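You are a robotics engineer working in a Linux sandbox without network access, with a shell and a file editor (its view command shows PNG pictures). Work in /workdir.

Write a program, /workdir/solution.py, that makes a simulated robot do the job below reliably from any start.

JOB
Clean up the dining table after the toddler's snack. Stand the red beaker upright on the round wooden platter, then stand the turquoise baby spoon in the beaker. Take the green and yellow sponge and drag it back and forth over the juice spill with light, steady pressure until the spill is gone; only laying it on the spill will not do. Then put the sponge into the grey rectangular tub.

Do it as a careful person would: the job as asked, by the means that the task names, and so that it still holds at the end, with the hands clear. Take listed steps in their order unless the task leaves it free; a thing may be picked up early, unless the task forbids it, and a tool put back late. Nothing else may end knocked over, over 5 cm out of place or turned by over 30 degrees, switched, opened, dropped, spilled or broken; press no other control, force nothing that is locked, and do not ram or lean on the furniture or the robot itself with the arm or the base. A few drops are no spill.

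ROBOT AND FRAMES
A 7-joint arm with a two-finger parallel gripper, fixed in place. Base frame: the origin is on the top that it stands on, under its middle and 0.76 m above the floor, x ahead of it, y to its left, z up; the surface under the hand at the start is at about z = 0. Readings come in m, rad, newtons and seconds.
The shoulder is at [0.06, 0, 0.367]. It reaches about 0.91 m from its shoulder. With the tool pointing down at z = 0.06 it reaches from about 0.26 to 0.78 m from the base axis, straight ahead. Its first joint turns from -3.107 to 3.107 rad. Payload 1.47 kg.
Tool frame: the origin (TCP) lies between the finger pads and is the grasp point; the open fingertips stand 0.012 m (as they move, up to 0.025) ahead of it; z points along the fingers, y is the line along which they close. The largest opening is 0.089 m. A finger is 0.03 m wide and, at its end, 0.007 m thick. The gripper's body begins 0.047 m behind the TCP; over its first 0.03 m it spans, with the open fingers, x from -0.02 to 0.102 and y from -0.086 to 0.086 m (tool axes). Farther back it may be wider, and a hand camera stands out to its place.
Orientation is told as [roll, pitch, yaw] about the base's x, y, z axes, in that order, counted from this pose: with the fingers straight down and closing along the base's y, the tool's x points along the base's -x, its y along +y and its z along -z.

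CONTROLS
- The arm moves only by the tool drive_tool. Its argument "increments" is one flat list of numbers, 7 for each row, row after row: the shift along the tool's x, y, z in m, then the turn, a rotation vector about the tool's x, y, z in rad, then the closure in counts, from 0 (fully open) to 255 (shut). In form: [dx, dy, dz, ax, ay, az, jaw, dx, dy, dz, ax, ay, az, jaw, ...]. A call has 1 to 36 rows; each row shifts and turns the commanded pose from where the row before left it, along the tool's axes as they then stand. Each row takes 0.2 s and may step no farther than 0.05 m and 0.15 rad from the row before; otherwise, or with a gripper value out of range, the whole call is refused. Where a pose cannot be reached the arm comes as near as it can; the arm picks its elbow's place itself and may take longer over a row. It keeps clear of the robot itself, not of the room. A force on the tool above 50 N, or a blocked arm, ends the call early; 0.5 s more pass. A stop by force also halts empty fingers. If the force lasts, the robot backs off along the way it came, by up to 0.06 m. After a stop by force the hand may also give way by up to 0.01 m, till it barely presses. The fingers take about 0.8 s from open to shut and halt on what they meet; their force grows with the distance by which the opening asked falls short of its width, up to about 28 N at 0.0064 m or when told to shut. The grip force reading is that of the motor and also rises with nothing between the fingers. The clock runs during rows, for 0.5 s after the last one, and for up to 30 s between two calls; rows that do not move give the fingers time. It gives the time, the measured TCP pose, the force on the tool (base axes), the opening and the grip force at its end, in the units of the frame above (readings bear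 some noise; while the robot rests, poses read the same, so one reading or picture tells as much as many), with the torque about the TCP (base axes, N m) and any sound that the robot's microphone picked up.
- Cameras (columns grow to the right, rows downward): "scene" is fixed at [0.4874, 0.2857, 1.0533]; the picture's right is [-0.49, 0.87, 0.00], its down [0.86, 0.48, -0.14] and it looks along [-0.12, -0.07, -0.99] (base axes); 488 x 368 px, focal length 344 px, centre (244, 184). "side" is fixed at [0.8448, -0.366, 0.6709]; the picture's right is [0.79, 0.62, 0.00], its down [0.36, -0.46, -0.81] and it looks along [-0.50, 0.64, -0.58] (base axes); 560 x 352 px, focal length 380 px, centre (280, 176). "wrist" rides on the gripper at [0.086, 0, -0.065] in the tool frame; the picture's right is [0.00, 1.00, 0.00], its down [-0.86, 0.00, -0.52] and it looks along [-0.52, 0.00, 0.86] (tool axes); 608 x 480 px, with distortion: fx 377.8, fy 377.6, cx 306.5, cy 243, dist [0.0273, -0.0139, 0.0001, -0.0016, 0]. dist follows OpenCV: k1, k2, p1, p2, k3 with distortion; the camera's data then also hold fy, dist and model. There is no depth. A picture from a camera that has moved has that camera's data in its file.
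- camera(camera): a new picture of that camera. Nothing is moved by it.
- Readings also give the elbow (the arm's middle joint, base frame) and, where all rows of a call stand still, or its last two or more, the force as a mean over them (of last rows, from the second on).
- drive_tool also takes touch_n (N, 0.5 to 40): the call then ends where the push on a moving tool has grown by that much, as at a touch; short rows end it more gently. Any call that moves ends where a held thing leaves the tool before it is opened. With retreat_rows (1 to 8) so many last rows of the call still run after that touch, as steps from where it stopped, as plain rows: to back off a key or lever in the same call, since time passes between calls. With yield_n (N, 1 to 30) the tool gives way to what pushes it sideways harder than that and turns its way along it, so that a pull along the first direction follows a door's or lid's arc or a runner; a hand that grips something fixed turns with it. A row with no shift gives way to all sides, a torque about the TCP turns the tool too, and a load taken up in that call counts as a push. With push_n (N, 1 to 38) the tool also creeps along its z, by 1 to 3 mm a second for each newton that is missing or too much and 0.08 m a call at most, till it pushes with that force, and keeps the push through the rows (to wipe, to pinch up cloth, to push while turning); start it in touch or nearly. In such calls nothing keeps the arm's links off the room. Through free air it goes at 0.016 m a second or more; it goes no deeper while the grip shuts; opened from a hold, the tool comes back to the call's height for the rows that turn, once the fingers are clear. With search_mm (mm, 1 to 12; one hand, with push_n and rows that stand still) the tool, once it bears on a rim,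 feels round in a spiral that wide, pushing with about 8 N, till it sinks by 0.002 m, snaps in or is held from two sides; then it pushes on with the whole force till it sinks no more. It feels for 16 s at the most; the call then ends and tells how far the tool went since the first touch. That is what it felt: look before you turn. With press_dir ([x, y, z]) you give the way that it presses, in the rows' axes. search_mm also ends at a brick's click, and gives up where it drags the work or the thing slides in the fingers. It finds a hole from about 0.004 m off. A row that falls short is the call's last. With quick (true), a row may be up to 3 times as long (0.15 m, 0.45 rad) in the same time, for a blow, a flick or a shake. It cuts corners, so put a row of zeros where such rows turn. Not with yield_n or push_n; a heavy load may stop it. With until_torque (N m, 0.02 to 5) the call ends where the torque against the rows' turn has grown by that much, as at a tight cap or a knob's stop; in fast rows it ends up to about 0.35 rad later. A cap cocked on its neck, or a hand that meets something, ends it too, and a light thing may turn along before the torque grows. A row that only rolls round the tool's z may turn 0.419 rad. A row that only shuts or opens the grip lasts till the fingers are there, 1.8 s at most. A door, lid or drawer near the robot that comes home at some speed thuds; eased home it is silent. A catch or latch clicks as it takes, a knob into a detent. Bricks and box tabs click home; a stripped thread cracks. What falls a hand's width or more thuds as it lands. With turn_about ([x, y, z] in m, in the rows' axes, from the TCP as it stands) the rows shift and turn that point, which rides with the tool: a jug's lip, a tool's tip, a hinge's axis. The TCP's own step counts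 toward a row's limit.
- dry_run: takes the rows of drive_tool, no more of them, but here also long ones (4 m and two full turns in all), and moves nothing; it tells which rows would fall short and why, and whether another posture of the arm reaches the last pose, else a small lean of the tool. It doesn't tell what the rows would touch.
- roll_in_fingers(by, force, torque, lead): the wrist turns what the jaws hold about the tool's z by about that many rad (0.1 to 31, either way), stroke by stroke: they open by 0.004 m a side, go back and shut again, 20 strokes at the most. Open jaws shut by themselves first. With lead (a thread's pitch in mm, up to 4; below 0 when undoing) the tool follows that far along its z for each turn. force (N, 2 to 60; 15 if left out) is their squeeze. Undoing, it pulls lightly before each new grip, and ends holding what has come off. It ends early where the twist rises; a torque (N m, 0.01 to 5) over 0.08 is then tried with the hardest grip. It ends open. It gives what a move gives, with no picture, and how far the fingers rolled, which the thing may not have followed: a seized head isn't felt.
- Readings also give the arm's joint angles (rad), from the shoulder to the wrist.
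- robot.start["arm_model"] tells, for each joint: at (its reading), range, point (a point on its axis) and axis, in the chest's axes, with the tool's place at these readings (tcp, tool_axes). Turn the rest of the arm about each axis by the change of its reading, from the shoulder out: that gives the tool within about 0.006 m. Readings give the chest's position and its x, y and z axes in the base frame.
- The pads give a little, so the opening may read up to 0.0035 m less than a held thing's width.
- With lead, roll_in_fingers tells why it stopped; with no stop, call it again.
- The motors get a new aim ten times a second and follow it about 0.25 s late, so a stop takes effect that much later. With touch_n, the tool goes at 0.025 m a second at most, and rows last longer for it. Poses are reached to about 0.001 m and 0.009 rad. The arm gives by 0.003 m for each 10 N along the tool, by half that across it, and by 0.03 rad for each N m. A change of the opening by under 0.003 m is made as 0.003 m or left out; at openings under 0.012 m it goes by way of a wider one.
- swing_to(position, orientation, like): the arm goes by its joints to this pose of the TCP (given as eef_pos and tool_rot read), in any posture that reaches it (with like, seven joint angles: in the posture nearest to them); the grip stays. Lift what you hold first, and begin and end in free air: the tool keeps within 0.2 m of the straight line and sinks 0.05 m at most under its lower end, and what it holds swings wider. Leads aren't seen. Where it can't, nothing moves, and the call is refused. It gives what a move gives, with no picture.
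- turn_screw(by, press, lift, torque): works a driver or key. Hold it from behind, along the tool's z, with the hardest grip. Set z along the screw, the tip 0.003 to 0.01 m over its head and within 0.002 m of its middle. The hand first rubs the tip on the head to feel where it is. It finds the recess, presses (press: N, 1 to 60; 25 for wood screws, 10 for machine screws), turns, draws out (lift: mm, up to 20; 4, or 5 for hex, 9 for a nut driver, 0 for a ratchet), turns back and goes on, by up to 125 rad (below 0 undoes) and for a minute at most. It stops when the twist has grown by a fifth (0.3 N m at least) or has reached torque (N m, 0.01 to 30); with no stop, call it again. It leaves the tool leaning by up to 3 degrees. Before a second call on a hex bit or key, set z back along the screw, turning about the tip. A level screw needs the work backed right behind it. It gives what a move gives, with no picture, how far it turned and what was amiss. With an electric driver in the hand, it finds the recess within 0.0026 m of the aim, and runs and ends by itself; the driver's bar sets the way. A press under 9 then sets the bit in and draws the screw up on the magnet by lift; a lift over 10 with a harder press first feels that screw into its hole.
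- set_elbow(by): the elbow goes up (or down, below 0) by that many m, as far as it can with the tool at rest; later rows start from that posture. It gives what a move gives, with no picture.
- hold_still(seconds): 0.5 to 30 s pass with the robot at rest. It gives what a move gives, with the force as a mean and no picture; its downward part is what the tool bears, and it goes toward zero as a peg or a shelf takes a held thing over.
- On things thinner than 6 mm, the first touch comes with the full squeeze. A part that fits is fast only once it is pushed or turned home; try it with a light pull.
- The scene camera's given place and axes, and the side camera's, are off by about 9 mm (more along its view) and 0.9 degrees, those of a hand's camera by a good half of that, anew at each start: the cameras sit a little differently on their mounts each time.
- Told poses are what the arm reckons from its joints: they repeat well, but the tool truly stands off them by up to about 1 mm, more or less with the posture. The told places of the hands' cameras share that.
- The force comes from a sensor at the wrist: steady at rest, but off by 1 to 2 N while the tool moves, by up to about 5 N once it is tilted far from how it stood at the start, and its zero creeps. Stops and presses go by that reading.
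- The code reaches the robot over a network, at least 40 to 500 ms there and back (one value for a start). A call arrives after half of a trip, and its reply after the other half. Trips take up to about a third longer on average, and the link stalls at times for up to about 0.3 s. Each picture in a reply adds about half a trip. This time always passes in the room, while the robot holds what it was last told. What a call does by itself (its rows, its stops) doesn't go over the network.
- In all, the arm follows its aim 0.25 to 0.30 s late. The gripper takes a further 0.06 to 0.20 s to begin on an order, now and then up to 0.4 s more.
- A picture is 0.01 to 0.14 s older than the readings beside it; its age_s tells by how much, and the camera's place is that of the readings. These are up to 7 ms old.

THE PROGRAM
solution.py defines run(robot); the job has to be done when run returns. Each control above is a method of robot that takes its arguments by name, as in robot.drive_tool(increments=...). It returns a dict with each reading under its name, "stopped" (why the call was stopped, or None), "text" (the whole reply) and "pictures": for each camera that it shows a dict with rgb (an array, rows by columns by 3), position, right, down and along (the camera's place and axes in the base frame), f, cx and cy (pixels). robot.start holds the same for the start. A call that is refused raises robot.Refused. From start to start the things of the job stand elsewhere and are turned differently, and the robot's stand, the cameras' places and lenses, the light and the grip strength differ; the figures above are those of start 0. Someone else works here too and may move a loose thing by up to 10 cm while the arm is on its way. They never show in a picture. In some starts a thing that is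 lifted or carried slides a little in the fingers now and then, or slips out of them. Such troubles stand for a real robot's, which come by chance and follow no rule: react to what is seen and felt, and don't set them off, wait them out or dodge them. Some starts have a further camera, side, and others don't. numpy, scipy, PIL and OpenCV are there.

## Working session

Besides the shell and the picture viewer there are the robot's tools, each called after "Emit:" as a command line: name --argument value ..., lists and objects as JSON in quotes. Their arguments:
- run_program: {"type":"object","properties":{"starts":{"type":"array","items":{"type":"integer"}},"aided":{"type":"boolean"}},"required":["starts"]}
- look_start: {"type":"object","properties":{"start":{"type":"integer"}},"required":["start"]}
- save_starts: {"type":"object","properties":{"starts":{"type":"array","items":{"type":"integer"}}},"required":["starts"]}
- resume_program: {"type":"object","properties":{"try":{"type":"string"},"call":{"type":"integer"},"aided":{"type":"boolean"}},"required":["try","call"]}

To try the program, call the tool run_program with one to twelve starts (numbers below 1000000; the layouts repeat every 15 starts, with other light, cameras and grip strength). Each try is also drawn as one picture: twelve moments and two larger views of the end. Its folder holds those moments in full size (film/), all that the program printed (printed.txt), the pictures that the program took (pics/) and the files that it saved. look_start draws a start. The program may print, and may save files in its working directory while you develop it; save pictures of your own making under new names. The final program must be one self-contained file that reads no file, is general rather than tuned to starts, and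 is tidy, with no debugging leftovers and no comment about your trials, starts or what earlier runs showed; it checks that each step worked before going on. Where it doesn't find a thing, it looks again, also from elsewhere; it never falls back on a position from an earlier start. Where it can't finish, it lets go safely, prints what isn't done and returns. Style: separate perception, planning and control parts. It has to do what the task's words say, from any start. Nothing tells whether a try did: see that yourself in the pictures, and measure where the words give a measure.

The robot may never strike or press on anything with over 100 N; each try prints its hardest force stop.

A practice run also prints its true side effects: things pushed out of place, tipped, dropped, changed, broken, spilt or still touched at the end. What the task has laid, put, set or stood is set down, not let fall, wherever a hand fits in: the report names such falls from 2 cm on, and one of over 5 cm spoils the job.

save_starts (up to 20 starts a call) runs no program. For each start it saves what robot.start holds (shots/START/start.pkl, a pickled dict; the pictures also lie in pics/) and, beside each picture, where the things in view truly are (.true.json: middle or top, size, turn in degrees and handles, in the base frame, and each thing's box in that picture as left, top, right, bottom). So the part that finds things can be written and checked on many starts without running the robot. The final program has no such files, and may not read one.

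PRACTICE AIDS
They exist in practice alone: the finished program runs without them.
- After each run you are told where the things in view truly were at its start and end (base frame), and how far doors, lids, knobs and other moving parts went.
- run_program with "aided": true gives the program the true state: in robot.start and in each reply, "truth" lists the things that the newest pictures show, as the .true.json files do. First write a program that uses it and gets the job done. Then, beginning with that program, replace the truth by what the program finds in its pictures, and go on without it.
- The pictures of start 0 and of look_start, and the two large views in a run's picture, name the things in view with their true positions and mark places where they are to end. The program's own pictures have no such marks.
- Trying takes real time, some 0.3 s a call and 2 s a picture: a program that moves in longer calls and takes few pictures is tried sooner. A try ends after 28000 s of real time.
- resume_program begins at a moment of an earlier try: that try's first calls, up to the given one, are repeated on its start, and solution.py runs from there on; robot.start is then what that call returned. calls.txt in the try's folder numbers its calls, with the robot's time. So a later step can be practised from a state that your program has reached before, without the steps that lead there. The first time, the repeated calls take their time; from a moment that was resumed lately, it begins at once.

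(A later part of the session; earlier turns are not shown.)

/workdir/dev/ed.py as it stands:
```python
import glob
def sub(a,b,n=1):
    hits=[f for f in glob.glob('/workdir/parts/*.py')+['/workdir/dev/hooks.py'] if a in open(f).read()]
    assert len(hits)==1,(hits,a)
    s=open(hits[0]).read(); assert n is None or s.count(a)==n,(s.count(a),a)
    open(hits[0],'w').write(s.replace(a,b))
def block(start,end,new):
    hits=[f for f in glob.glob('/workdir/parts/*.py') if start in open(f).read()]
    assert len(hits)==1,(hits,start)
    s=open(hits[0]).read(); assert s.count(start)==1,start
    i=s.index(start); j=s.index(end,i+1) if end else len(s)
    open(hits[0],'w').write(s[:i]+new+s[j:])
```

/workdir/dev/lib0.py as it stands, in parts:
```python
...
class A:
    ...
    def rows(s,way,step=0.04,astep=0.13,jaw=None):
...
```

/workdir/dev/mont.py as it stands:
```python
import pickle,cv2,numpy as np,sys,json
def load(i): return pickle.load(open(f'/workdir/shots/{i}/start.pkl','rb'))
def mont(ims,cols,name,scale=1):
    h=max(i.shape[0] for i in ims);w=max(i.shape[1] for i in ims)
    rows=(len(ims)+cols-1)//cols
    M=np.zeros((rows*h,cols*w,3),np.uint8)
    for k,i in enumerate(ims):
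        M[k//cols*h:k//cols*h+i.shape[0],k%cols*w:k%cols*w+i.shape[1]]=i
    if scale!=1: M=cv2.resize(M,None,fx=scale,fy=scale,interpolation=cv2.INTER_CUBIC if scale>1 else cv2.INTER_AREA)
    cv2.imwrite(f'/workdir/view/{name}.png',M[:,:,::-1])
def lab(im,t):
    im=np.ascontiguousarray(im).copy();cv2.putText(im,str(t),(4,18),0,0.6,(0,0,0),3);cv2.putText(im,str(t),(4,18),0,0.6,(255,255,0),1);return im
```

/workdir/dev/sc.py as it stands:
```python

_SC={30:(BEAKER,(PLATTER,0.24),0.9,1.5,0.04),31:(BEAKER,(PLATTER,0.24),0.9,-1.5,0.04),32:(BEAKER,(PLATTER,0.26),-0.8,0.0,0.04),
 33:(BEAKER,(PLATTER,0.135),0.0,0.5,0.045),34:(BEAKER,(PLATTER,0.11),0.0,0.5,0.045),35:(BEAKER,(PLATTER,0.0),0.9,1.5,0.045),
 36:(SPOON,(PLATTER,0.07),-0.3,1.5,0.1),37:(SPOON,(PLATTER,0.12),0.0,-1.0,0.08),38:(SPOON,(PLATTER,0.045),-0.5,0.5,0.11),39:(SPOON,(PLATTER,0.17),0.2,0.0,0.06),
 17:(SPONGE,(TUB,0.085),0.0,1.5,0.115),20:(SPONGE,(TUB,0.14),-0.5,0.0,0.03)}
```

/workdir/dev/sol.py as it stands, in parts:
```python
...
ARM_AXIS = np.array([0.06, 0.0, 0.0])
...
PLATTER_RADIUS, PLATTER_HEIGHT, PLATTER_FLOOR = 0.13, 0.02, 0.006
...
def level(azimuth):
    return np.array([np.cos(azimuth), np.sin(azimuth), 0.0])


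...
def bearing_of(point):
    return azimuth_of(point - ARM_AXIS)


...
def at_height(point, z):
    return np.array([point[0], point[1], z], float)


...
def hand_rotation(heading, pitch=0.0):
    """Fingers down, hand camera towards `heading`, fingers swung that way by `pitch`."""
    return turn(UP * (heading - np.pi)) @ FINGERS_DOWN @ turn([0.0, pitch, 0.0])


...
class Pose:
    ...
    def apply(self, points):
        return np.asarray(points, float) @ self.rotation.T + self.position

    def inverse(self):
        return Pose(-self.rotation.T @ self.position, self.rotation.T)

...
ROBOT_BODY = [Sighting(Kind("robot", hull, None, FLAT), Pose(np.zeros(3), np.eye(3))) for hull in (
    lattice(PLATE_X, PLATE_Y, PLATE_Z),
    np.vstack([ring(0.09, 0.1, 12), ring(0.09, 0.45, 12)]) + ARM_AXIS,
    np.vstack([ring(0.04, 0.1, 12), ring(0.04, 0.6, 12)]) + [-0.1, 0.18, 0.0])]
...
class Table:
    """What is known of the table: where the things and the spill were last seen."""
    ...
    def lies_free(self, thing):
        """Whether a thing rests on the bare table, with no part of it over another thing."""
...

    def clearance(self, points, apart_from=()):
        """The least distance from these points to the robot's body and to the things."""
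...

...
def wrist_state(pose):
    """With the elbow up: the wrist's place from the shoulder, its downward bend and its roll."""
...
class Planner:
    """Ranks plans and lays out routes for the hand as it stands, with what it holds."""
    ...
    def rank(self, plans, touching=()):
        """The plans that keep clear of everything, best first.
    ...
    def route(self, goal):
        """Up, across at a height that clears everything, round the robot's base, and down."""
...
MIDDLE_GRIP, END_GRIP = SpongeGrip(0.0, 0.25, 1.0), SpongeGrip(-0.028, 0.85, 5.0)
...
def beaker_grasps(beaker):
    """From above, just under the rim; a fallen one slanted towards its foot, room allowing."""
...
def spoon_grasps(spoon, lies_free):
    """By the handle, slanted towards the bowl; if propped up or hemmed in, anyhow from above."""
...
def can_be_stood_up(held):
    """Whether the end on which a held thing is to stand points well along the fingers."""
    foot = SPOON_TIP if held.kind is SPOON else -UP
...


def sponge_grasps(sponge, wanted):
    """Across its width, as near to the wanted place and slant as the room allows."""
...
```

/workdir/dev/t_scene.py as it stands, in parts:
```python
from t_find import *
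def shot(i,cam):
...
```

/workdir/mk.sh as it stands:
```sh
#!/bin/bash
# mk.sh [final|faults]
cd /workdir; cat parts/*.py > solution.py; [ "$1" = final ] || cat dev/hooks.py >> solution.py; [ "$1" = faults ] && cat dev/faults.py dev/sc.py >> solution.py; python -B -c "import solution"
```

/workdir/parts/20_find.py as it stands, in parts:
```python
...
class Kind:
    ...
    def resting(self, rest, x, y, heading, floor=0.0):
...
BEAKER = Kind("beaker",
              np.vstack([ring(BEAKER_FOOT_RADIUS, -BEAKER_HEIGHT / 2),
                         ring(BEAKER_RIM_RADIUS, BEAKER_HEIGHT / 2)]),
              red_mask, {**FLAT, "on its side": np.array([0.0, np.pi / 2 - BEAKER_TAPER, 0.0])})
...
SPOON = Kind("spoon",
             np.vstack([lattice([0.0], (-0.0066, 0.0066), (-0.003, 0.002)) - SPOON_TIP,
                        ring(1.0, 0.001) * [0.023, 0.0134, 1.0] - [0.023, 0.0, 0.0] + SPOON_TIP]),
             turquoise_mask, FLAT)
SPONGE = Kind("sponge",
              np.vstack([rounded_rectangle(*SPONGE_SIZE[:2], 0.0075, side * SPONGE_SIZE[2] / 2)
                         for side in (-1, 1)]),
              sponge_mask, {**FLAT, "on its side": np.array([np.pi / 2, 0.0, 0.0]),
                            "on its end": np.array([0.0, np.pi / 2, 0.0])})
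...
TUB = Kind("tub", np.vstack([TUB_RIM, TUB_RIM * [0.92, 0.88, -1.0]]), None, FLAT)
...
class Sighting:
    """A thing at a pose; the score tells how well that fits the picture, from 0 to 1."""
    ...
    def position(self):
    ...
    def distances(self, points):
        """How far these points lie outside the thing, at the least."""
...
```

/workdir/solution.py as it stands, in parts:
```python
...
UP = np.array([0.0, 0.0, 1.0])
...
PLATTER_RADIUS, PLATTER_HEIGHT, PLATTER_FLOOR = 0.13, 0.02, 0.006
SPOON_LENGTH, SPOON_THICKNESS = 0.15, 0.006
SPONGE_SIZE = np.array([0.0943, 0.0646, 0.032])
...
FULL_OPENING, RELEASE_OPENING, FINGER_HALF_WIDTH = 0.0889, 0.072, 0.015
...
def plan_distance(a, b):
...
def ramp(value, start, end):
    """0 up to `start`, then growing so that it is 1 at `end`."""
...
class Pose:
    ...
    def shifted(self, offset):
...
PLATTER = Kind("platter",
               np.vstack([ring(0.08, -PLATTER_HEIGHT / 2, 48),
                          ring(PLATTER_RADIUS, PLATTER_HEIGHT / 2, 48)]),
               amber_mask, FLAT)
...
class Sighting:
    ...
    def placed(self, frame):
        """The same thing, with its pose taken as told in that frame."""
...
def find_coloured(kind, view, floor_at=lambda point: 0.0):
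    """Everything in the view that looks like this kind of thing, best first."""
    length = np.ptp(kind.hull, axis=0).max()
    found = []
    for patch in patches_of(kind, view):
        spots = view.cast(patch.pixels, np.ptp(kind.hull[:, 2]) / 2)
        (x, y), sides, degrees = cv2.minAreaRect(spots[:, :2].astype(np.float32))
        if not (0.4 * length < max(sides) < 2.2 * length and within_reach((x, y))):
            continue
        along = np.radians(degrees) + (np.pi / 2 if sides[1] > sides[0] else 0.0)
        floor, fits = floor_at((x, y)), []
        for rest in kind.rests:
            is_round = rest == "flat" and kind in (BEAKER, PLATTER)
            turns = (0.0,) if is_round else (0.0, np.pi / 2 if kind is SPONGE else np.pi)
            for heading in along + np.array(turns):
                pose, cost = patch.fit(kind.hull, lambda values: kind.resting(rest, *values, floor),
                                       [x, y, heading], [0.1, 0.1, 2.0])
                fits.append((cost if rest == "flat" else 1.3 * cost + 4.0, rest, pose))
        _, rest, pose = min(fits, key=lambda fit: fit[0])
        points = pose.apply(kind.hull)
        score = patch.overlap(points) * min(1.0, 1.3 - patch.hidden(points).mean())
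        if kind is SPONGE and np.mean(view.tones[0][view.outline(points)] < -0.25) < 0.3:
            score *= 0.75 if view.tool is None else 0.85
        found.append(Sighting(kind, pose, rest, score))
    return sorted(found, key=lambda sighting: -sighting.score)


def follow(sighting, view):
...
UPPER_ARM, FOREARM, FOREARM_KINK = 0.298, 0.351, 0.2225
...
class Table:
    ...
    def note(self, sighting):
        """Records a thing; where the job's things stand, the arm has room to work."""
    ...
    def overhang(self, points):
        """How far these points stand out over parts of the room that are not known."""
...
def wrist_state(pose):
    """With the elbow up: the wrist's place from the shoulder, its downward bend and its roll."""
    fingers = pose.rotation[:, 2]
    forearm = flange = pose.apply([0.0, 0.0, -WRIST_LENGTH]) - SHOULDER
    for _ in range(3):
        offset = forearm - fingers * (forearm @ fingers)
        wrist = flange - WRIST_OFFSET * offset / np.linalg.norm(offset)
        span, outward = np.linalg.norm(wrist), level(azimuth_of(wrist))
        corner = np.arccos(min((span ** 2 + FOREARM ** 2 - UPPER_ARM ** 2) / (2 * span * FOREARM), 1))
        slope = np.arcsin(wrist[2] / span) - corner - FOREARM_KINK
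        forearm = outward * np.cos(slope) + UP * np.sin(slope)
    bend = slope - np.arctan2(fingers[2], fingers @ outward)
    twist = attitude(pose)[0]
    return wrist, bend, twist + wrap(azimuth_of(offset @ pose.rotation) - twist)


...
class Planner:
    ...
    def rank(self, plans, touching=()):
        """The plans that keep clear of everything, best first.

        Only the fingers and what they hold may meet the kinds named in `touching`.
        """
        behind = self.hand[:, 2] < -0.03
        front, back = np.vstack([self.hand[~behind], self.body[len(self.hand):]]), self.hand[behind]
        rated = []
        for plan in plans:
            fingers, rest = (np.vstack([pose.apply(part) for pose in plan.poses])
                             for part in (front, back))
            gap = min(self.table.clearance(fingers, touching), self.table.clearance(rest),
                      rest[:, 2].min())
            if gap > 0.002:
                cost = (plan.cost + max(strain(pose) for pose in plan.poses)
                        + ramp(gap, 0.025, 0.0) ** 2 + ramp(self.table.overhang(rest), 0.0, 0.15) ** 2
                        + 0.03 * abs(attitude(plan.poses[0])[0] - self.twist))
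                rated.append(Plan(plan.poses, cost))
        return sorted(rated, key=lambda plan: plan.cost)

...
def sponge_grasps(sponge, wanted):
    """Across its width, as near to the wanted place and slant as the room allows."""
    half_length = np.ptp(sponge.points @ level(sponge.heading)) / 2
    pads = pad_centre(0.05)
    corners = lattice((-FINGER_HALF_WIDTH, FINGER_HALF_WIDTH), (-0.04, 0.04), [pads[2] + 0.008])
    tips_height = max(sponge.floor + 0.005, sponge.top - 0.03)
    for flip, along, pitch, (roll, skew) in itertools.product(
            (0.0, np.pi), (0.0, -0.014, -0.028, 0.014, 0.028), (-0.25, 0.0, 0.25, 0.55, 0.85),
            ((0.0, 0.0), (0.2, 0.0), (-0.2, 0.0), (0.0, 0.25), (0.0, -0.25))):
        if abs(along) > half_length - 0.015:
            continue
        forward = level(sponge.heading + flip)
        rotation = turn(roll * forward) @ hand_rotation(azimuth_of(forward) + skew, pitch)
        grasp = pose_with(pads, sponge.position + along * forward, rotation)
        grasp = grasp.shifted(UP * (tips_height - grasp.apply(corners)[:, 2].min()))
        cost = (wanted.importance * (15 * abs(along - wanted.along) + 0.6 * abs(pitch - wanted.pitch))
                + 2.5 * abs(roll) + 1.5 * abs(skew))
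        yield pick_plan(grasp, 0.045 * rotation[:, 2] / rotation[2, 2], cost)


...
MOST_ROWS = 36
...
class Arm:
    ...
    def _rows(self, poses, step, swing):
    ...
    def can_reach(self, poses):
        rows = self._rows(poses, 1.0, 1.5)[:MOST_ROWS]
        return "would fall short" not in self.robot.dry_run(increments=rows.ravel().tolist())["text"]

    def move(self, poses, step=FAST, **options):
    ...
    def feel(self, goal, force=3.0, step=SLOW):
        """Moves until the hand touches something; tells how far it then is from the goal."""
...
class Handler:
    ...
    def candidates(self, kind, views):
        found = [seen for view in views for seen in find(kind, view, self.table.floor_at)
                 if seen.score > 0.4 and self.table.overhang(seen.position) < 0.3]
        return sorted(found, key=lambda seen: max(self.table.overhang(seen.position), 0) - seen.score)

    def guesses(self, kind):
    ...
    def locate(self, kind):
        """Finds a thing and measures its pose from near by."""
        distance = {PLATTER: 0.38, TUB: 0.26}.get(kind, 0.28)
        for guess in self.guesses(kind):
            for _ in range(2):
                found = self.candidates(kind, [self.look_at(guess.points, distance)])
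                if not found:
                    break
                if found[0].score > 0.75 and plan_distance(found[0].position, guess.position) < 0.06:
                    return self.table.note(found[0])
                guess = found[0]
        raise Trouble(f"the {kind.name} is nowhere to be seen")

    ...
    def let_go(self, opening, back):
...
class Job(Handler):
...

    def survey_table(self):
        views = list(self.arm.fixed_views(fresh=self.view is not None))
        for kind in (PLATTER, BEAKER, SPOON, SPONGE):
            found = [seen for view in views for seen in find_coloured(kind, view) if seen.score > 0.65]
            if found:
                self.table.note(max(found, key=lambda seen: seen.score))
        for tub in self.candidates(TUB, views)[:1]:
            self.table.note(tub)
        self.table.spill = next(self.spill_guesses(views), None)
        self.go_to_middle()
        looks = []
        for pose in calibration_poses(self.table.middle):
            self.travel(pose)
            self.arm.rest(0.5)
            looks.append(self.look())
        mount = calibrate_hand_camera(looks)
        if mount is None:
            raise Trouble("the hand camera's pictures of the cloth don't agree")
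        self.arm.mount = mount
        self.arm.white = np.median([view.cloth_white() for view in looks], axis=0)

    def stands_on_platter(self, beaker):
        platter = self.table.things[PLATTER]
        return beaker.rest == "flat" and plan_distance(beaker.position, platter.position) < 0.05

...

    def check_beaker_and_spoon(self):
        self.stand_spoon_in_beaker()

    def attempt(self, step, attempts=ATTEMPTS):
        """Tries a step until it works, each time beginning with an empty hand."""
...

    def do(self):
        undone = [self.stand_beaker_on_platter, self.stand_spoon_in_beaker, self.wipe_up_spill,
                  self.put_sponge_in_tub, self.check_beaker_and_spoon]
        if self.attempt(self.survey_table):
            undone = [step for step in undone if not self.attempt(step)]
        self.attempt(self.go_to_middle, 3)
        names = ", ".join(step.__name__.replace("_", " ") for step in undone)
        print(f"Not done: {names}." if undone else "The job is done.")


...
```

View /workdir/runs/016_start26/film.png

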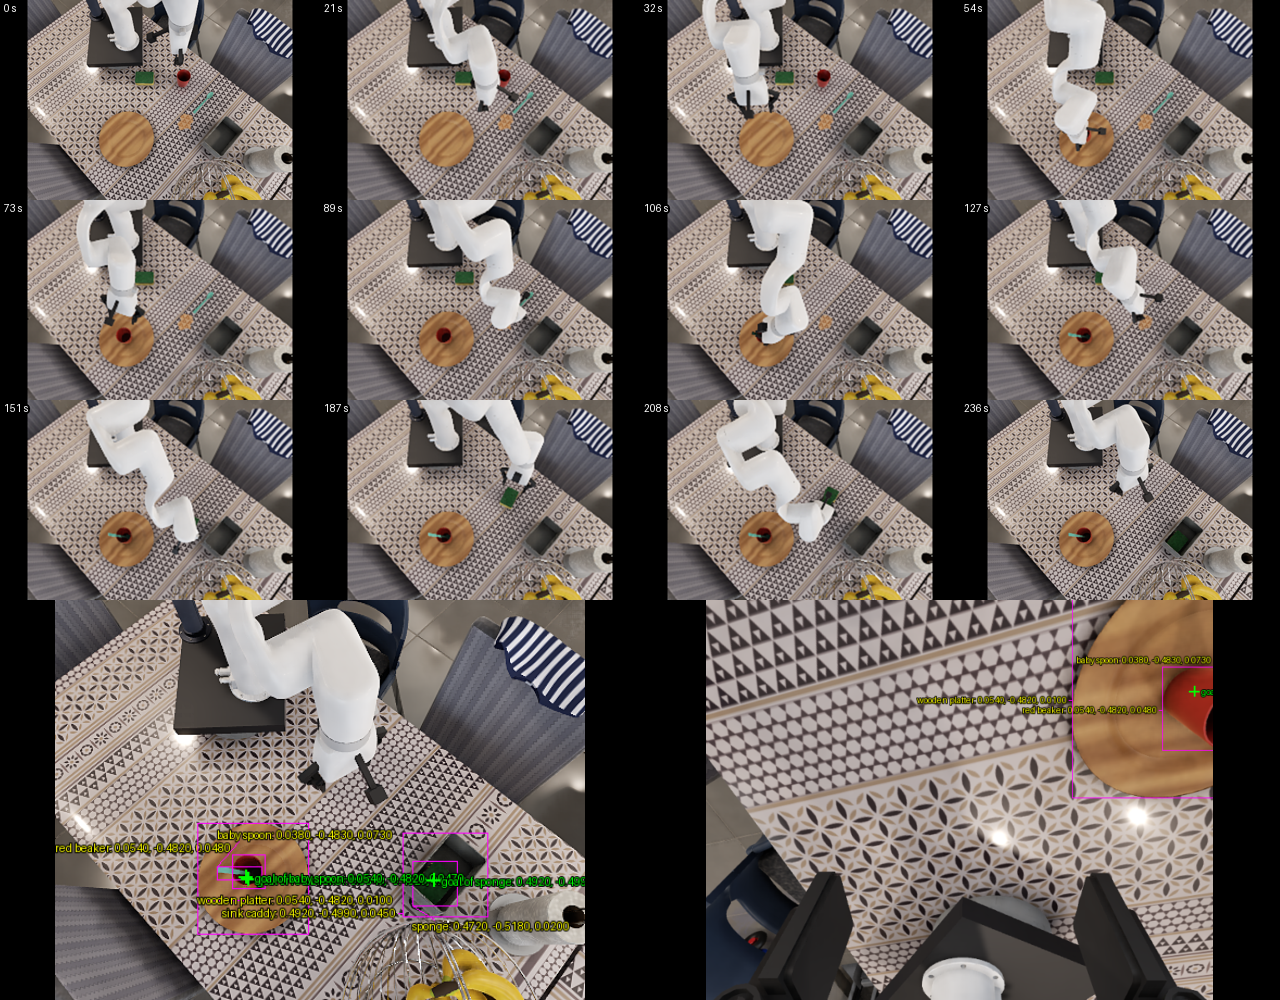

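```bash
cd /workdir/dev && cat > e.py <<'EOF'
from ed import *
sub('SPOON_LENGTH, SPOON_THICKNESS = 0.15, 0.006','SPOON_LENGTH = 0.15')
sub('''        corner = np.arccos(min((span ** 2 + FOREARM ** 2 - UPPER_ARM ** 2) / (2 * span * FOREARM), 1))
        slope = np.arcsin(wrist[2] / span) - corner - FOREARM_KINK
''','''        cosine = (span ** 2 + FOREARM ** 2 - UPPER_ARM ** 2) / (2 * span * FOREARM)
        slope = np.arcsin(wrist[2] / span) - np.arccos(min(cosine, 1.0)) - FOREARM_KINK
''')
sub('''                        + ramp(gap, 0.025, 0.0) ** 2 + ramp(self.table.overhang(rest), 0.0, 0.15) ** 2
''','''                        + ramp(gap, 0.025, 0.0) ** 2
                        + ramp(self.table.overhang(rest), 0.0, 0.15) ** 2
''')
sub('''        cost = (wanted.importance * (15 * abs(along - wanted.along) + 0.6 * abs(pitch - wanted.pitch))
                + 2.5 * abs(roll) + 1.5 * abs(skew))
''','''        amiss = 15 * abs(along - wanted.along) + 0.6 * abs(pitch - wanted.pitch)
        cost = wanted.importance * amiss + 2.5 * abs(roll) + 1.5 * abs(skew)
''')
sub('''        rows = self._rows(poses, 1.0, 1.5)[:MOST_ROWS]
        return "would fall short" not in self.robot.dry_run(increments=rows.ravel().tolist())["text"]
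''','''        increments = self._rows(poses, 1.0, 1.5)[:MOST_ROWS].ravel().tolist()
        return "would fall short" not in self.robot.dry_run(increments=increments)["text"]
''')
sub('''        return sorted(found, key=lambda seen: max(self.table.overhang(seen.position), 0) - seen.score)
''','''        return sorted(found,
                      key=lambda seen: max(self.table.overhang(seen.position), 0.0) - seen.score)
''')
sub('''                if found[0].score > 0.75 and plan_distance(found[0].position, guess.position) < 0.06:
                    return self.table.note(found[0])
                guess = found[0]
''','''                best = found[0]
                if best.score > 0.75 and plan_distance(best.position, guess.position) < 0.06:
                    return self.table.note(best)
                guess = best
''')
sub('''            found = [seen for view in views for seen in find_coloured(kind, view) if seen.score > 0.65]
''','''            found = [seen for view in views for seen in find_coloured(kind, view)
                     if seen.score > 0.65]
''')
sub('''        platter = self.table.things[PLATTER]
        return beaker.rest''','''        platter = self.table.things.get(PLATTER) or self.locate(PLATTER)
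        return beaker.rest''')
sub('''    def do(self):''','''    def come_to_rest(self):
        """Ends with an empty hand in free air; what can't be put aside is set down on the spot."""
        if not self.attempt(self.go_to_middle, 3) and self.held:
            pose = self.arm.pose
            self.arm.feel(pose.shifted(-self.held.placed(pose).floor * UP), 2.0)
            with contextlib.suppress(Trouble):
                self.let_go(FULL_OPENING, 0.06 * UP)

    def do(self):''')
sub('''        self.attempt(self.go_to_middle, 3)
        names''','''        self.come_to_rest()
        names''')
sub('''    def survey_table(self):
''','''    def survey_table(self):
        """Places everything roughly by the fixed cameras, and calibrates the hand camera."""
''')
sub('''    def check_beaker_and_spoon(self):
''','''    def check_beaker_and_spoon(self):
        """Looks whether both still stand, and stands them up again if not."""
''')
EOF
python e.py && cd .. && ./mk.sh final && awk 'length>100' solution.py; grep -c "_log\|pickle\|open(" solution.py
cp solution.py /workdir/dev/solution_017.py
```

```text
0
```

Emit:
run_program --starts '[100,101,102,103,104,105,106,107,108,109,110,111]'

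```text
start 100: the program ran to its end; ended at 266 s after 136 calls; force stops 0; side effects: none; picture: runs/017_start100/film.png
truly, at the start (base frame, m): red beaker middle [0.196, 0.405, 0.043], turned 135.0 degrees; wooden platter middle [0.481, 0.124, 0.01], turned 135.0 degrees; baby spoon middle [0.309, 0.505, 0.003], turned 135.0 degrees; sponge middle [0.206, 0.163, 0.016]; sink caddy middle [0.492, 0.563, 0.045], turned 135.0 degrees
truly, at the end (base frame, m): red beaker middle [0.48, 0.125, 0.048], turned 77.0 degrees; wooden platter middle [0.481, 0.124, 0.01], turned 135.0 degrees; baby spoon middle [0.48, 0.11, 0.073], turned 91.0 degrees; sponge middle [0.516, 0.547, 0.02]; sink caddy middle [0.492, 0.563, 0.045], turned 135.0 degrees
The job is done.

start 101: the program ran to its end; ended at 232 s after 149 calls; force stops 0; side effects: none; picture: runs/017_start101/film.png
truly, at the start (base frame, m): red beaker middle [0.339, -0.201, 0.043], turned 45.0 degrees; wooden platter middle [0.054, -0.482, 0.01], turned 45.0 degrees; baby spoon middle [0.437, -0.315, 0.003], turned 45.0 degrees; sponge middle [0.142, -0.176, 0.016]; sink caddy middle [0.492, -0.499, 0.045], turned 45.0 degrees
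truly, at the end (base frame, m): red beaker middle [0.054, -0.482, 0.048], turned -5.0 degrees; wooden platter middle [0.054, -0.482, 0.01], turned 45.0 degrees; baby spoon middle [0.038, -0.482, 0.073], turned 0.0 degrees; sponge middle [0.471, -0.518, 0.02]; sink caddy middle [0.492, -0.499, 0.045], turned 45.0 degrees
stand beaker on platter: the beaker is not where it was
The job is done.

start 102: the program ran to its end; ended at 251 s after 136 calls; force stops 0; side effects: none; picture: runs/017_start102/film.png
truly, at the start (base frame, m): red beaker middle [0.256, 0.351, 0.043], turned 128.0 degrees; wooden platter middle [0.503, 0.037, 0.01], turned 128.0 degrees; baby spoon middle [0.38, 0.436, 0.003], turned 128.0 degrees; sponge middle [0.238, 0.102, 0.016]; sink caddy middle [0.569, 0.47, 0.045], turned 128.0 degrees
truly, at the end (base frame, m): red beaker middle [0.504, 0.037, 0.048], turned 66.0 degrees; wooden platter middle [0.503, 0.037, 0.01], turned 128.0 degrees; baby spoon middle [0.506, 0.021, 0.073], turned 92.0 degrees; sponge middle [0.587, 0.448, 0.02]; sink caddy middle [0.569, 0.47, 0.045], turned 128.0 degrees
The job is done.

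start 103: the program ran to its end; ended at 282 s after 142 calls; force stops 0; side effects: none; picture: runs/017_start103/film.png
truly, at the start (base frame, m): red beaker middle [0.193, 0.421, 0.043], turned 137.0 degrees; wooden platter middle [0.484, 0.147, 0.01], turned 137.0 degrees; baby spoon middle [0.303, 0.523, 0.003], turned 137.0 degrees; sponge middle [0.212, 0.231, 0.016]; sink caddy middle [0.485, 0.585, 0.045], turned 137.0 degrees; striped baby top middle [0.027, 0.827, 0.191], its own corners [[0.074, 0.944, 0.028], [-0.089, 0.777, 0.041], [0.028, 0.788, 0.225], [0.043, 0.79, 0.23]], 40% lying open
truly, at the end (base frame, m): red beaker middle [0.481, 0.148, 0.048], turned 91.0 degrees; wooden platter middle [0.484, 0.147, 0.01], turned 137.0 degrees; baby spoon middle [0.482, 0.132, 0.073], turned 91.0 degrees; sponge middle [0.51, 0.571, 0.02]; sink caddy middle [0.485, 0.585, 0.045], turned 137.0 degrees
The job is done.

start 104: the program ran to its end; ended at 288 s after 144 calls; force stops 0; side effects: none; picture: runs/017_start104/film.png
truly, at the start (base frame, m): red beaker middle [0.495, -0.283, 0.043], turned 6.0 degrees; wooden platter middle [0.097, -0.324, 0.01], turned 6.0 degrees; baby spoon middle [0.501, -0.433, 0.003], turned 6.0 degrees; sponge middle [0.345, -0.04, 0.016]; sink caddy middle [0.428, -0.612, 0.045], turned 6.0 degrees
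truly, at the end (base frame, m): red beaker middle [0.101, -0.321, 0.048], turned -40.0 degrees; wooden platter middle [0.097, -0.324, 0.01], turned 6.0 degrees; baby spoon middle [0.087, -0.312, 0.073], turned -30.0 degrees; sponge middle [0.403, -0.62, 0.02]; sink caddy middle [0.428, -0.612, 0.045], turned 6.0 degrees
The job is done.

start 105: the program ran to its end; ended at 359 s after 243 calls; force stops 0; side effects: none; picture: runs/017_start105/film.png
truly, at the start (base frame, m): red beaker middle [0.235, 0.365, 0.043], turned 134.0 degrees; wooden platter middle [0.51, 0.075, 0.01], turned 134.0 degrees; baby spoon middle [0.35, 0.461, 0.003], turned 134.0 degrees; sponge middle [0.192, 0.194, 0.016]; sink caddy middle [0.535, 0.513, 0.045], turned 134.0 degrees
truly, at the end (base frame, m): red beaker middle [0.509, 0.079, 0.048], turned 79.0 degrees; wooden platter middle [0.51, 0.075, 0.01], turned 134.0 degrees; baby spoon middle [0.508, 0.063, 0.073], turned 90.0 degrees; sponge middle [0.511, 0.531, 0.02]; sink caddy middle [0.535, 0.513, 0.045], turned 134.0 degrees
wipe up spill: the sponge slipped out of the fingers
wipe up spill: some juice is left
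wipe up spill: some juice is left
wipe up spill: some juice is left
The job is done.

start 106: the program ran to its end; ended at 251 s after 142 calls; force stops 0; side effects: none; picture: runs/017_start106/film.png
truly, at the start (base frame, m): red beaker middle [0.133, 0.361, 0.043], turned 137.0 degrees; wooden platter middle [0.427, 0.09, 0.01], turned 137.0 degrees; baby spoon middle [0.242, 0.465, 0.003], turned 137.0 degrees; sponge middle [0.233, 0.198, 0.016]; sink caddy middle [0.424, 0.529, 0.045], turned 137.0 degrees
truly, at the end (base frame, m): red beaker middle [0.425, 0.093, 0.048], turned 78.0 degrees; wooden platter middle [0.427, 0.09, 0.01], turned 137.0 degrees; baby spoon middle [0.424, 0.076, 0.073], turned 87.0 degrees; sponge middle [0.444, 0.509, 0.02]; sink caddy middle [0.424, 0.529, 0.045], turned 137.0 degrees; bunch of bananas middle [0.735, 0.492, 0.24], turned 134.0 degrees; wire fruit stand middle [0.717, 0.455, 0.216], turned -171.0 degrees
The job is done.

start 107: the program ran to its end; ended at 278 s after 164 calls; force stops 0; side effects: none; picture: runs/017_start107/film.png
truly, at the start (base frame, m): red beaker middle [0.467, 0.394, 0.043], turned 86.0 degrees; wooden platter middle [0.439, -0.005, 0.01], turned 86.0 degrees; baby spoon middle [0.616, 0.374, 0.003], turned 86.0 degrees; sponge middle [0.263, 0.278, 0.016]; sink caddy middle [0.779, 0.273, 0.045], turned 86.0 degrees
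truly, at the end (base frame, m): red beaker middle [0.441, 0.001, 0.048], turned 37.0 degrees; wooden platter middle [0.439, -0.005, 0.01], turned 86.0 degrees; baby spoon middle [0.426, -0.007, 0.073], turned 28.0 degrees; sponge middle [0.779, 0.247, 0.02]; sink caddy middle [0.779, 0.272, 0.045], turned 86.0 degrees
stand spoon in beaker: the spoon is not where it was
The job is done.

start 108: the program ran to its end; ended at 255 s after 154 calls; force stops 0; side effects: none; picture: runs/017_start108/film.png
truly, at the start (base frame, m): red beaker middle [0.473, -0.316, 0.043], turned 7.0 degrees; wooden platter middle [0.076, -0.365, 0.01], turned 7.0 degrees; baby spoon middle [0.481, -0.466, 0.003], turned 7.0 degrees; sponge middle [0.344, -0.084, 0.016]; sink caddy middle [0.412, -0.646, 0.045], turned 7.0 degrees
truly, at the end (base frame, m): red beaker middle [0.08, -0.364, 0.048], turned -43.0 degrees; wooden platter middle [0.076, -0.365, 0.01], turned 7.0 degrees; baby spoon middle [0.066, -0.356, 0.073], turned -32.0 degrees; sponge middle [0.389, -0.653, 0.02]; sink caddy middle [0.412, -0.646, 0.045], turned 7.0 degrees
The job is done.

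start 109: the program ran to its end; ended at 459 s after 426 calls; force stops 0; side effects: none; picture: runs/017_start109/film.png
truly, at the start (base frame, m): red beaker middle [0.589, -0.042, 0.043], turned 49.0 degrees; wooden platter middle [0.327, -0.344, 0.01], turned 49.0 degrees; baby spoon middle [0.696, -0.148, 0.003], turned 49.0 degrees; sponge middle [0.357, 0.047, 0.016]; sink caddy middle [0.765, -0.327, 0.045], turned 49.0 degrees
truly, at the end (base frame, m): red beaker middle [0.323, -0.341, 0.048], turned 1.0 degrees; wooden platter middle [0.327, -0.344, 0.01], turned 49.0 degrees; baby spoon middle [0.752, -0.207, 0.003], turned 74.0 degrees; sponge middle [0.751, -0.347, 0.02]; sink caddy middle [0.765, -0.327, 0.045], turned 49.0 degrees
stand spoon in beaker: the spoon is not where it was
stand spoon in beaker: there is no clear way for the hand
stand spoon in beaker: there is no clear way for the hand
stand spoon in beaker: there is no clear way for the hand
stand spoon in beaker: there is no clear way for the hand
stand spoon in beaker: there is no clear way for the hand
stand spoon in beaker: there is no clear way for the hand
stand spoon in beaker: there is no clear way for the hand
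check beaker and spoon: there is no clear way for the hand
check beaker and spoon: there is no clear way for the hand
check beaker and spoon: there is no clear way for the hand
check beaker and spoon: there is no clear way for the hand
check beaker and spoon: there is no clear way for the hand
check beaker and spoon: there is no clear way for the hand
check beaker and spoon: there is no clear way for the hand
check beaker and spoon: there is no clear way for the hand
Not done: stand spoon in beaker, check beaker and spoon.

start 110: the program ran to its end; ended at 214 s after 140 calls; force stops 0; side effects: none; picture: runs/017_start110/film.png
truly, at the start (base frame, m): red beaker middle [0.165, 0.402, 0.043], turned 138.0 degrees; wooden platter middle [0.464, 0.137, 0.01], turned 138.0 degrees; baby spoon middle [0.272, 0.508, 0.003], turned 138.0 degrees; sponge middle [0.201, 0.169, 0.016]; sink caddy middle [0.452, 0.575, 0.045], turned 138.0 degrees; striped baby top middle [-0.014, 0.803, 0.191], its own corners [[0.03, 0.921, 0.028], [-0.129, 0.749, 0.041], [-0.011, 0.764, 0.225], [0.003, 0.767, 0.23]], 40% lying open
truly, at the end (base frame, m): red beaker middle [0.461, 0.139, 0.048], turned 81.0 degrees; wooden platter middle [0.464, 0.137, 0.01], turned 138.0 degrees; baby spoon middle [0.461, 0.122, 0.073], turned 90.0 degrees; sponge middle [0.47, 0.553, 0.02]; sink caddy middle [0.452, 0.575, 0.045], turned 138.0 degrees
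The job is done.

start 111: the program ran to its end; ended at 214 s after 138 calls; force stops 0; side effects: none; picture: runs/017_start111/film.png
truly, at the start (base frame, m): red beaker middle [0.354, 0.011, 0.043], turned 90.0 degrees; wooden platter middle [0.353, -0.389, 0.01], turned 90.0 degrees; baby spoon middle [0.504, 0.001, 0.003], turned 90.0 degrees; sponge middle [0.158, -0.136, 0.016]; sink caddy middle [0.673, -0.09, 0.045], turned 90.0 degrees; bunch of bananas middle [0.856, -0.344, 0.24], turned 86.0 degrees
truly, at the end (base frame, m): red beaker middle [0.348, -0.386, 0.048], turned 26.0 degrees; wooden platter middle [0.353, -0.389, 0.01], turned 90.0 degrees; baby spoon middle [0.338, -0.399, 0.073], turned 47.0 degrees; sponge middle [0.674, -0.118, 0.02]; sink caddy middle [0.673, -0.09, 0.045], turned 90.0 degrees; bunch of bananas middle [0.856, -0.344, 0.24], turned 86.0 degrees
The job is done.
```

```bash
cd /workdir; sed -n 66,135p runs/017_start109/calls.txt | cut -c1-140 | awk '{k=$2; if(k!=p||k!~/dry/)print; p=k}' | head -50; ls runs/017_start109/pics/*.png | xargs -n1 basename | tr '\n' ' '; echo; ls runs/017_start105/pics/*.png | xargs -n1 basename | sed 's/_wrist.png//' | tr '\n' ' '; cat runs/017_start109/pics/$(ls runs/017_start109/pics | grep json | tail -1)
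```

```text
66 89.4 s drive_tool
67 89.5 s dry_run
68 89.5 s dry_run
69 89.6 s dry_run
70 89.7 s dry_run
71 89.7 s dry_run
72 92.7 s drive_tool
73 93.6 s swing_to
74 93.7 s dry_run
75 93.7 s dry_run
76 93.8 s dry_run
77 93.8 s dry_run
78 93.9 s dry_run
79 95.1 s drive_tool
80 95.9 s swing_to
81 96.0 s dry_run
82 98.6 s drive_tool
83 100.4 s drive_tool
84 100.5 s camera
85 100.7 s dry_run
86 104.9 s drive_tool
87 104.9 s camera
88 106.6 s drive_tool
89 106.7 s dry_run
90 106.8 s dry_run
91 106.8 s dry_run
92 110.2 s drive_tool
93 111.6 s swing_to
94 111.7 s dry_run
95 111.8 s dry_run
96 111.8 s dry_run
97 113.0 s drive_tool
98 113.8 s swing_to
99 113.9 s dry_run
100 116.5 s drive_tool
101 118.1 s drive_tool
102 118.2 s camera
103 118.3 s dry_run
104 122.6 s drive_tool
105 122.6 s camera
106 124.5 s drive_tool
107 124.5 s dry_run
108 124.6 s dry_run
109 124.7 s dry_run
110 124.7 s dry_run
111 128.1 s drive_tool
112 129.6 s swing_to
113 129.7 s dry_run
114 129.7 s dry_run
115 129.8 s dry_run
000_scene.png 000_side.png 000_wrist.png 006_wrist.png 010_wrist.png 013_wrist.png 017_wrist.png 020_wrist.png 024_wrist.png 028_wrist.png 031_wrist.png 033_wrist.png 036_wrist.png 041_wrist.png 050_wrist.png 053_wrist.png 057_wrist.png 061_wrist.png 065_wrist.png 071_wrist.png 075_wrist.png 078_wrist.png 099_wrist.png 103_wrist.png 120_wrist.png 123_wrist.png 142_wrist.png 146_wrist.png 164_wrist.png 168_wrist.png 184_wrist.png 187_wrist.png 208_wrist.png 211_wrist.png 231_wrist.png 235_wrist.png 238_wrist.png 241_wrist.png 244_wrist.png 247_wrist.png 249_wrist.png 255_wrist.png 262_wrist.png 272_wrist.png 276_wrist.png 279_wrist.png 282_wrist.png 284_wrist.png 286_wrist.png 291_wrist.png 293_wrist.png 300_wrist.png 303_wrist.png 306_wrist.png 324_wrist.png 327_wrist.png 345_wrist.png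 348_wrist.png 366_wrist.png 369_wrist.png 387_wrist.png 390_wrist.png 407_wrist.png 411_wrist.png 428_wrist.png 431_wrist.png 449_wrist.png 452_wrist.png 
000_scene.png 000_side.png 000 006 010 013 017 020 024 028 032 034 037 042 050 054 058 062 065 069 075 079 086 092 096 100 103 106 108 113 116 128 134 136 138 143 150 159 162 166 168 170 174 180 189 192 195 198 200 204 210 219 222 225 227 229 233 239 248 251 254 257 259 261 266 268 274 278 {"position": [0.7666, -0.1724, 0.2844], "right": [-0.5948, -0.8039, 0.0028], "down": [-0.7952, 0.5888, 0.1447], "along": [-0.118, 0.0838, -0.9895], "f": 377.8, "cx": 306.5, "cy": 243.0, "fy": 377.6, "dist": [0.0273, -0.0139, 0.0001, -0.0016, 0], "model": "radial", "age_s": 0.065}
```

View /workdir/runs/017_start109/film.png

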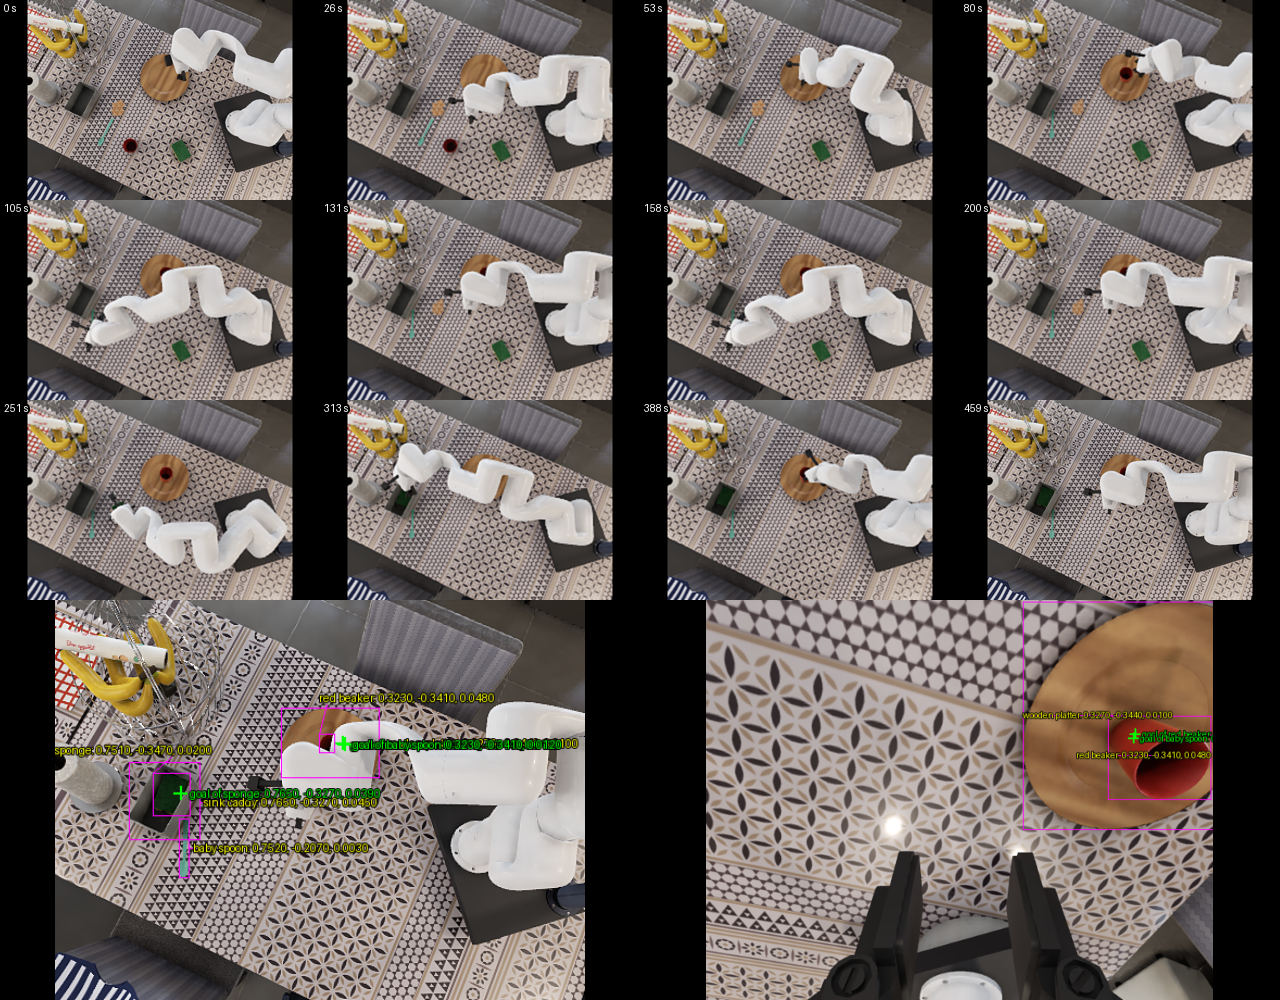

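```bash
cd /workdir/dev && cat > t_mc.py <<'EOF'
from t_scene import *
import multiprocessing as mp, collections
NAMES={BEAKER:'red beaker',PLATTER:'wooden platter',SPOON:'baby spoon',SPONGE:'sponge',TUB:'sink caddy'}
def table(i):
    v=shot(i,'scene'); T=v.T; t=Table()
    for k,n in NAMES.items():
        h=np.radians(T[n].get('turn',T[n].get('yaw',0)) or 0)
        if k is SPONGE:
            f=find_coloured(k,v); h=f[0].heading if f else 0
        t.note(Sighting(k,k.resting('flat',*T[n]['centre'][:2],h)))
    s=t.things[SPOON]; t.spill=at_height(s.pose.apply([-.135,0,0]),0)
    return t
def ok(p): 
    w=wrist_state(p)[0]; return np.linalg.norm(w)<0.64 and np.hypot(*w[:2])>0.11
def feasible(t,plans,touch,width,held=None):
    pl=Planner(t,Pose(at_height(t.middle,.3),hand_rotation(bearing_of(t.middle))),0,width,held)
    for p in pl.rank(list(plans),touch)[:16]:
        if all(ok(q) for q in p.poses+pl.route(p.poses[0])[-2:]): return p
def dense(s):
    P=s.points; return np.vstack([P,*[P*a+P[::-1]*(1-a) for a in (.25,.5,.75)],*[P*a+P[0]*(1-a) for a in (.25,.5,.75)]])
def one(a):
    i,kn,N=a; k=KINDS[kn]; rng=np.random.default_rng(i); out=[]; t0=table(i)
    if k is not BEAKER: t0.things[BEAKER]=Sighting(BEAKER,BEAKER.resting('flat',*t0.things[PLATTER].position[:2],0,PLATTER_FLOOR))
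    while len(out)<N:
        t=Table(); t.things=dict(t0.things); t.area=t0.area; t.spill=t0.spill; o=t.things[k]
        p=o.position+level(rng.uniform(0,6.3))*rng.uniform(.05,.1)
        s=Sighting(k,k.resting('flat',*p[:2],o.heading+rng.uniform(-.6,.6)))
        if t.clearance(dense(s),(k,))<0.002: continue
        t.note(s)
        plans={BEAKER:lambda:beaker_grasps(s),SPOON:lambda:spoon_grasps(s,t.lies_free(s)),SPONGE:lambda:sponge_grasps(s,MIDDLE_GRIP)}[k]()
        pl=feasible(t,plans,(k,),0.034 if k is SPOON else FULL_OPENING)
        near=min(((float(x.distances(dense(s)).min()),x.kind.name) for x in ROBOT_BODY+[y for y in t.things.values() if y is not s]))
        if pl is None: out.append('FAIL L%d r%.2f %s %.0f'%(i,plan_distance(p,ARM_AXIS),near[1],1e3*near[0]))
        else:
            g=pl.poses[1]; out.append(('rolled ' if abs(g.rotation[2,1])>.02 else '')+('ok' if k is SPONGE or can_be_stood_up(s.placed(g.inverse())) else 'regrasp'))
    return out
if __name__=='__main__':
    for kn in sys.argv[2:]:
        with mp.Pool(2) as p: R=sum(p.map(one,[(i,kn,int(sys.argv[1])) for i in range(15)]),[])
        print(kn,collections.Counter(r if not r.startswith('FAIL') else 'FAIL' for r in R),[r[5:] for r in R if r.startswith('FAIL')][:40])
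EOF
python -c "
import json;print(json.load(open('/workdir/shots/4/pics/000_scene.true.json'))['things'][2])"; time python t_mc.py 60 beaker spoon
```

```text
{'name': 'baby spoon', 'centre': [0.696, -0.148, 0.003], 'size': [0.15, 0.024, 0.006], 'yaw': 49.0, 'tilt': 0, 'foot_top_z': [0.0, 0.007], 'box': [185, 259, 194, 315]}
beaker Counter({'ok': 900}) []
spoon Counter({'ok': 783, 'regrasp': 92, 'FAIL': 25}) ['L0 r0.61 tub 33', 'L1 r0.55 tub 46', 'L2 r0.75 tub 35', 'L2 r0.71 tub 12', 'L2 r0.77 tub 18', 'L2 r0.75 tub 9', 'L2 r0.73 tub 13', 'L3 r0.67 tub 33', 'L3 r0.66 tub 46', 'L4 r0.73 tub 9', 'L4 r0.71 tub 28', 'L4 r0.71 tub 85', 'L4 r0.70 tub 42', 'L4 r0.72 tub 6', 'L4 r0.69 tub 41', 'L4 r0.70 tub 24', 'L6 r0.52 tub 39', 'L7 r0.77 tub 4', 'L7 r0.73 tub 48', 'L7 r0.73 tub 2', 'L8 r0.72 tub 6', 'L9 r0.57 tub 32', 'L11 r0.56 tub 41', 'L11 r0.57 tub 14', 'L14 r0.69 tub 24']
real	1m43.864s
user	3m4.854s
sys	0m0.990s
```

```bash
cd /workdir/dev && cat > p.py <<'EOF'
# p.py cols scale run n n n : montage of a try's own pictures
from mont import *
r=sys.argv[3].replace('.','_start')
mont([lab(cv2.imread(f'/workdir/runs/{r}/pics/{int(n):03d}_wrist.png')[:,:,::-1],n) for n in sys.argv[4:]],int(sys.argv[1]),'a',float(sys.argv[2]))
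EOF
python p.py 4 0.55 017.105 96 113 116 128 136 143 150 159 174 189 219 248
```

```text
(no output)
```

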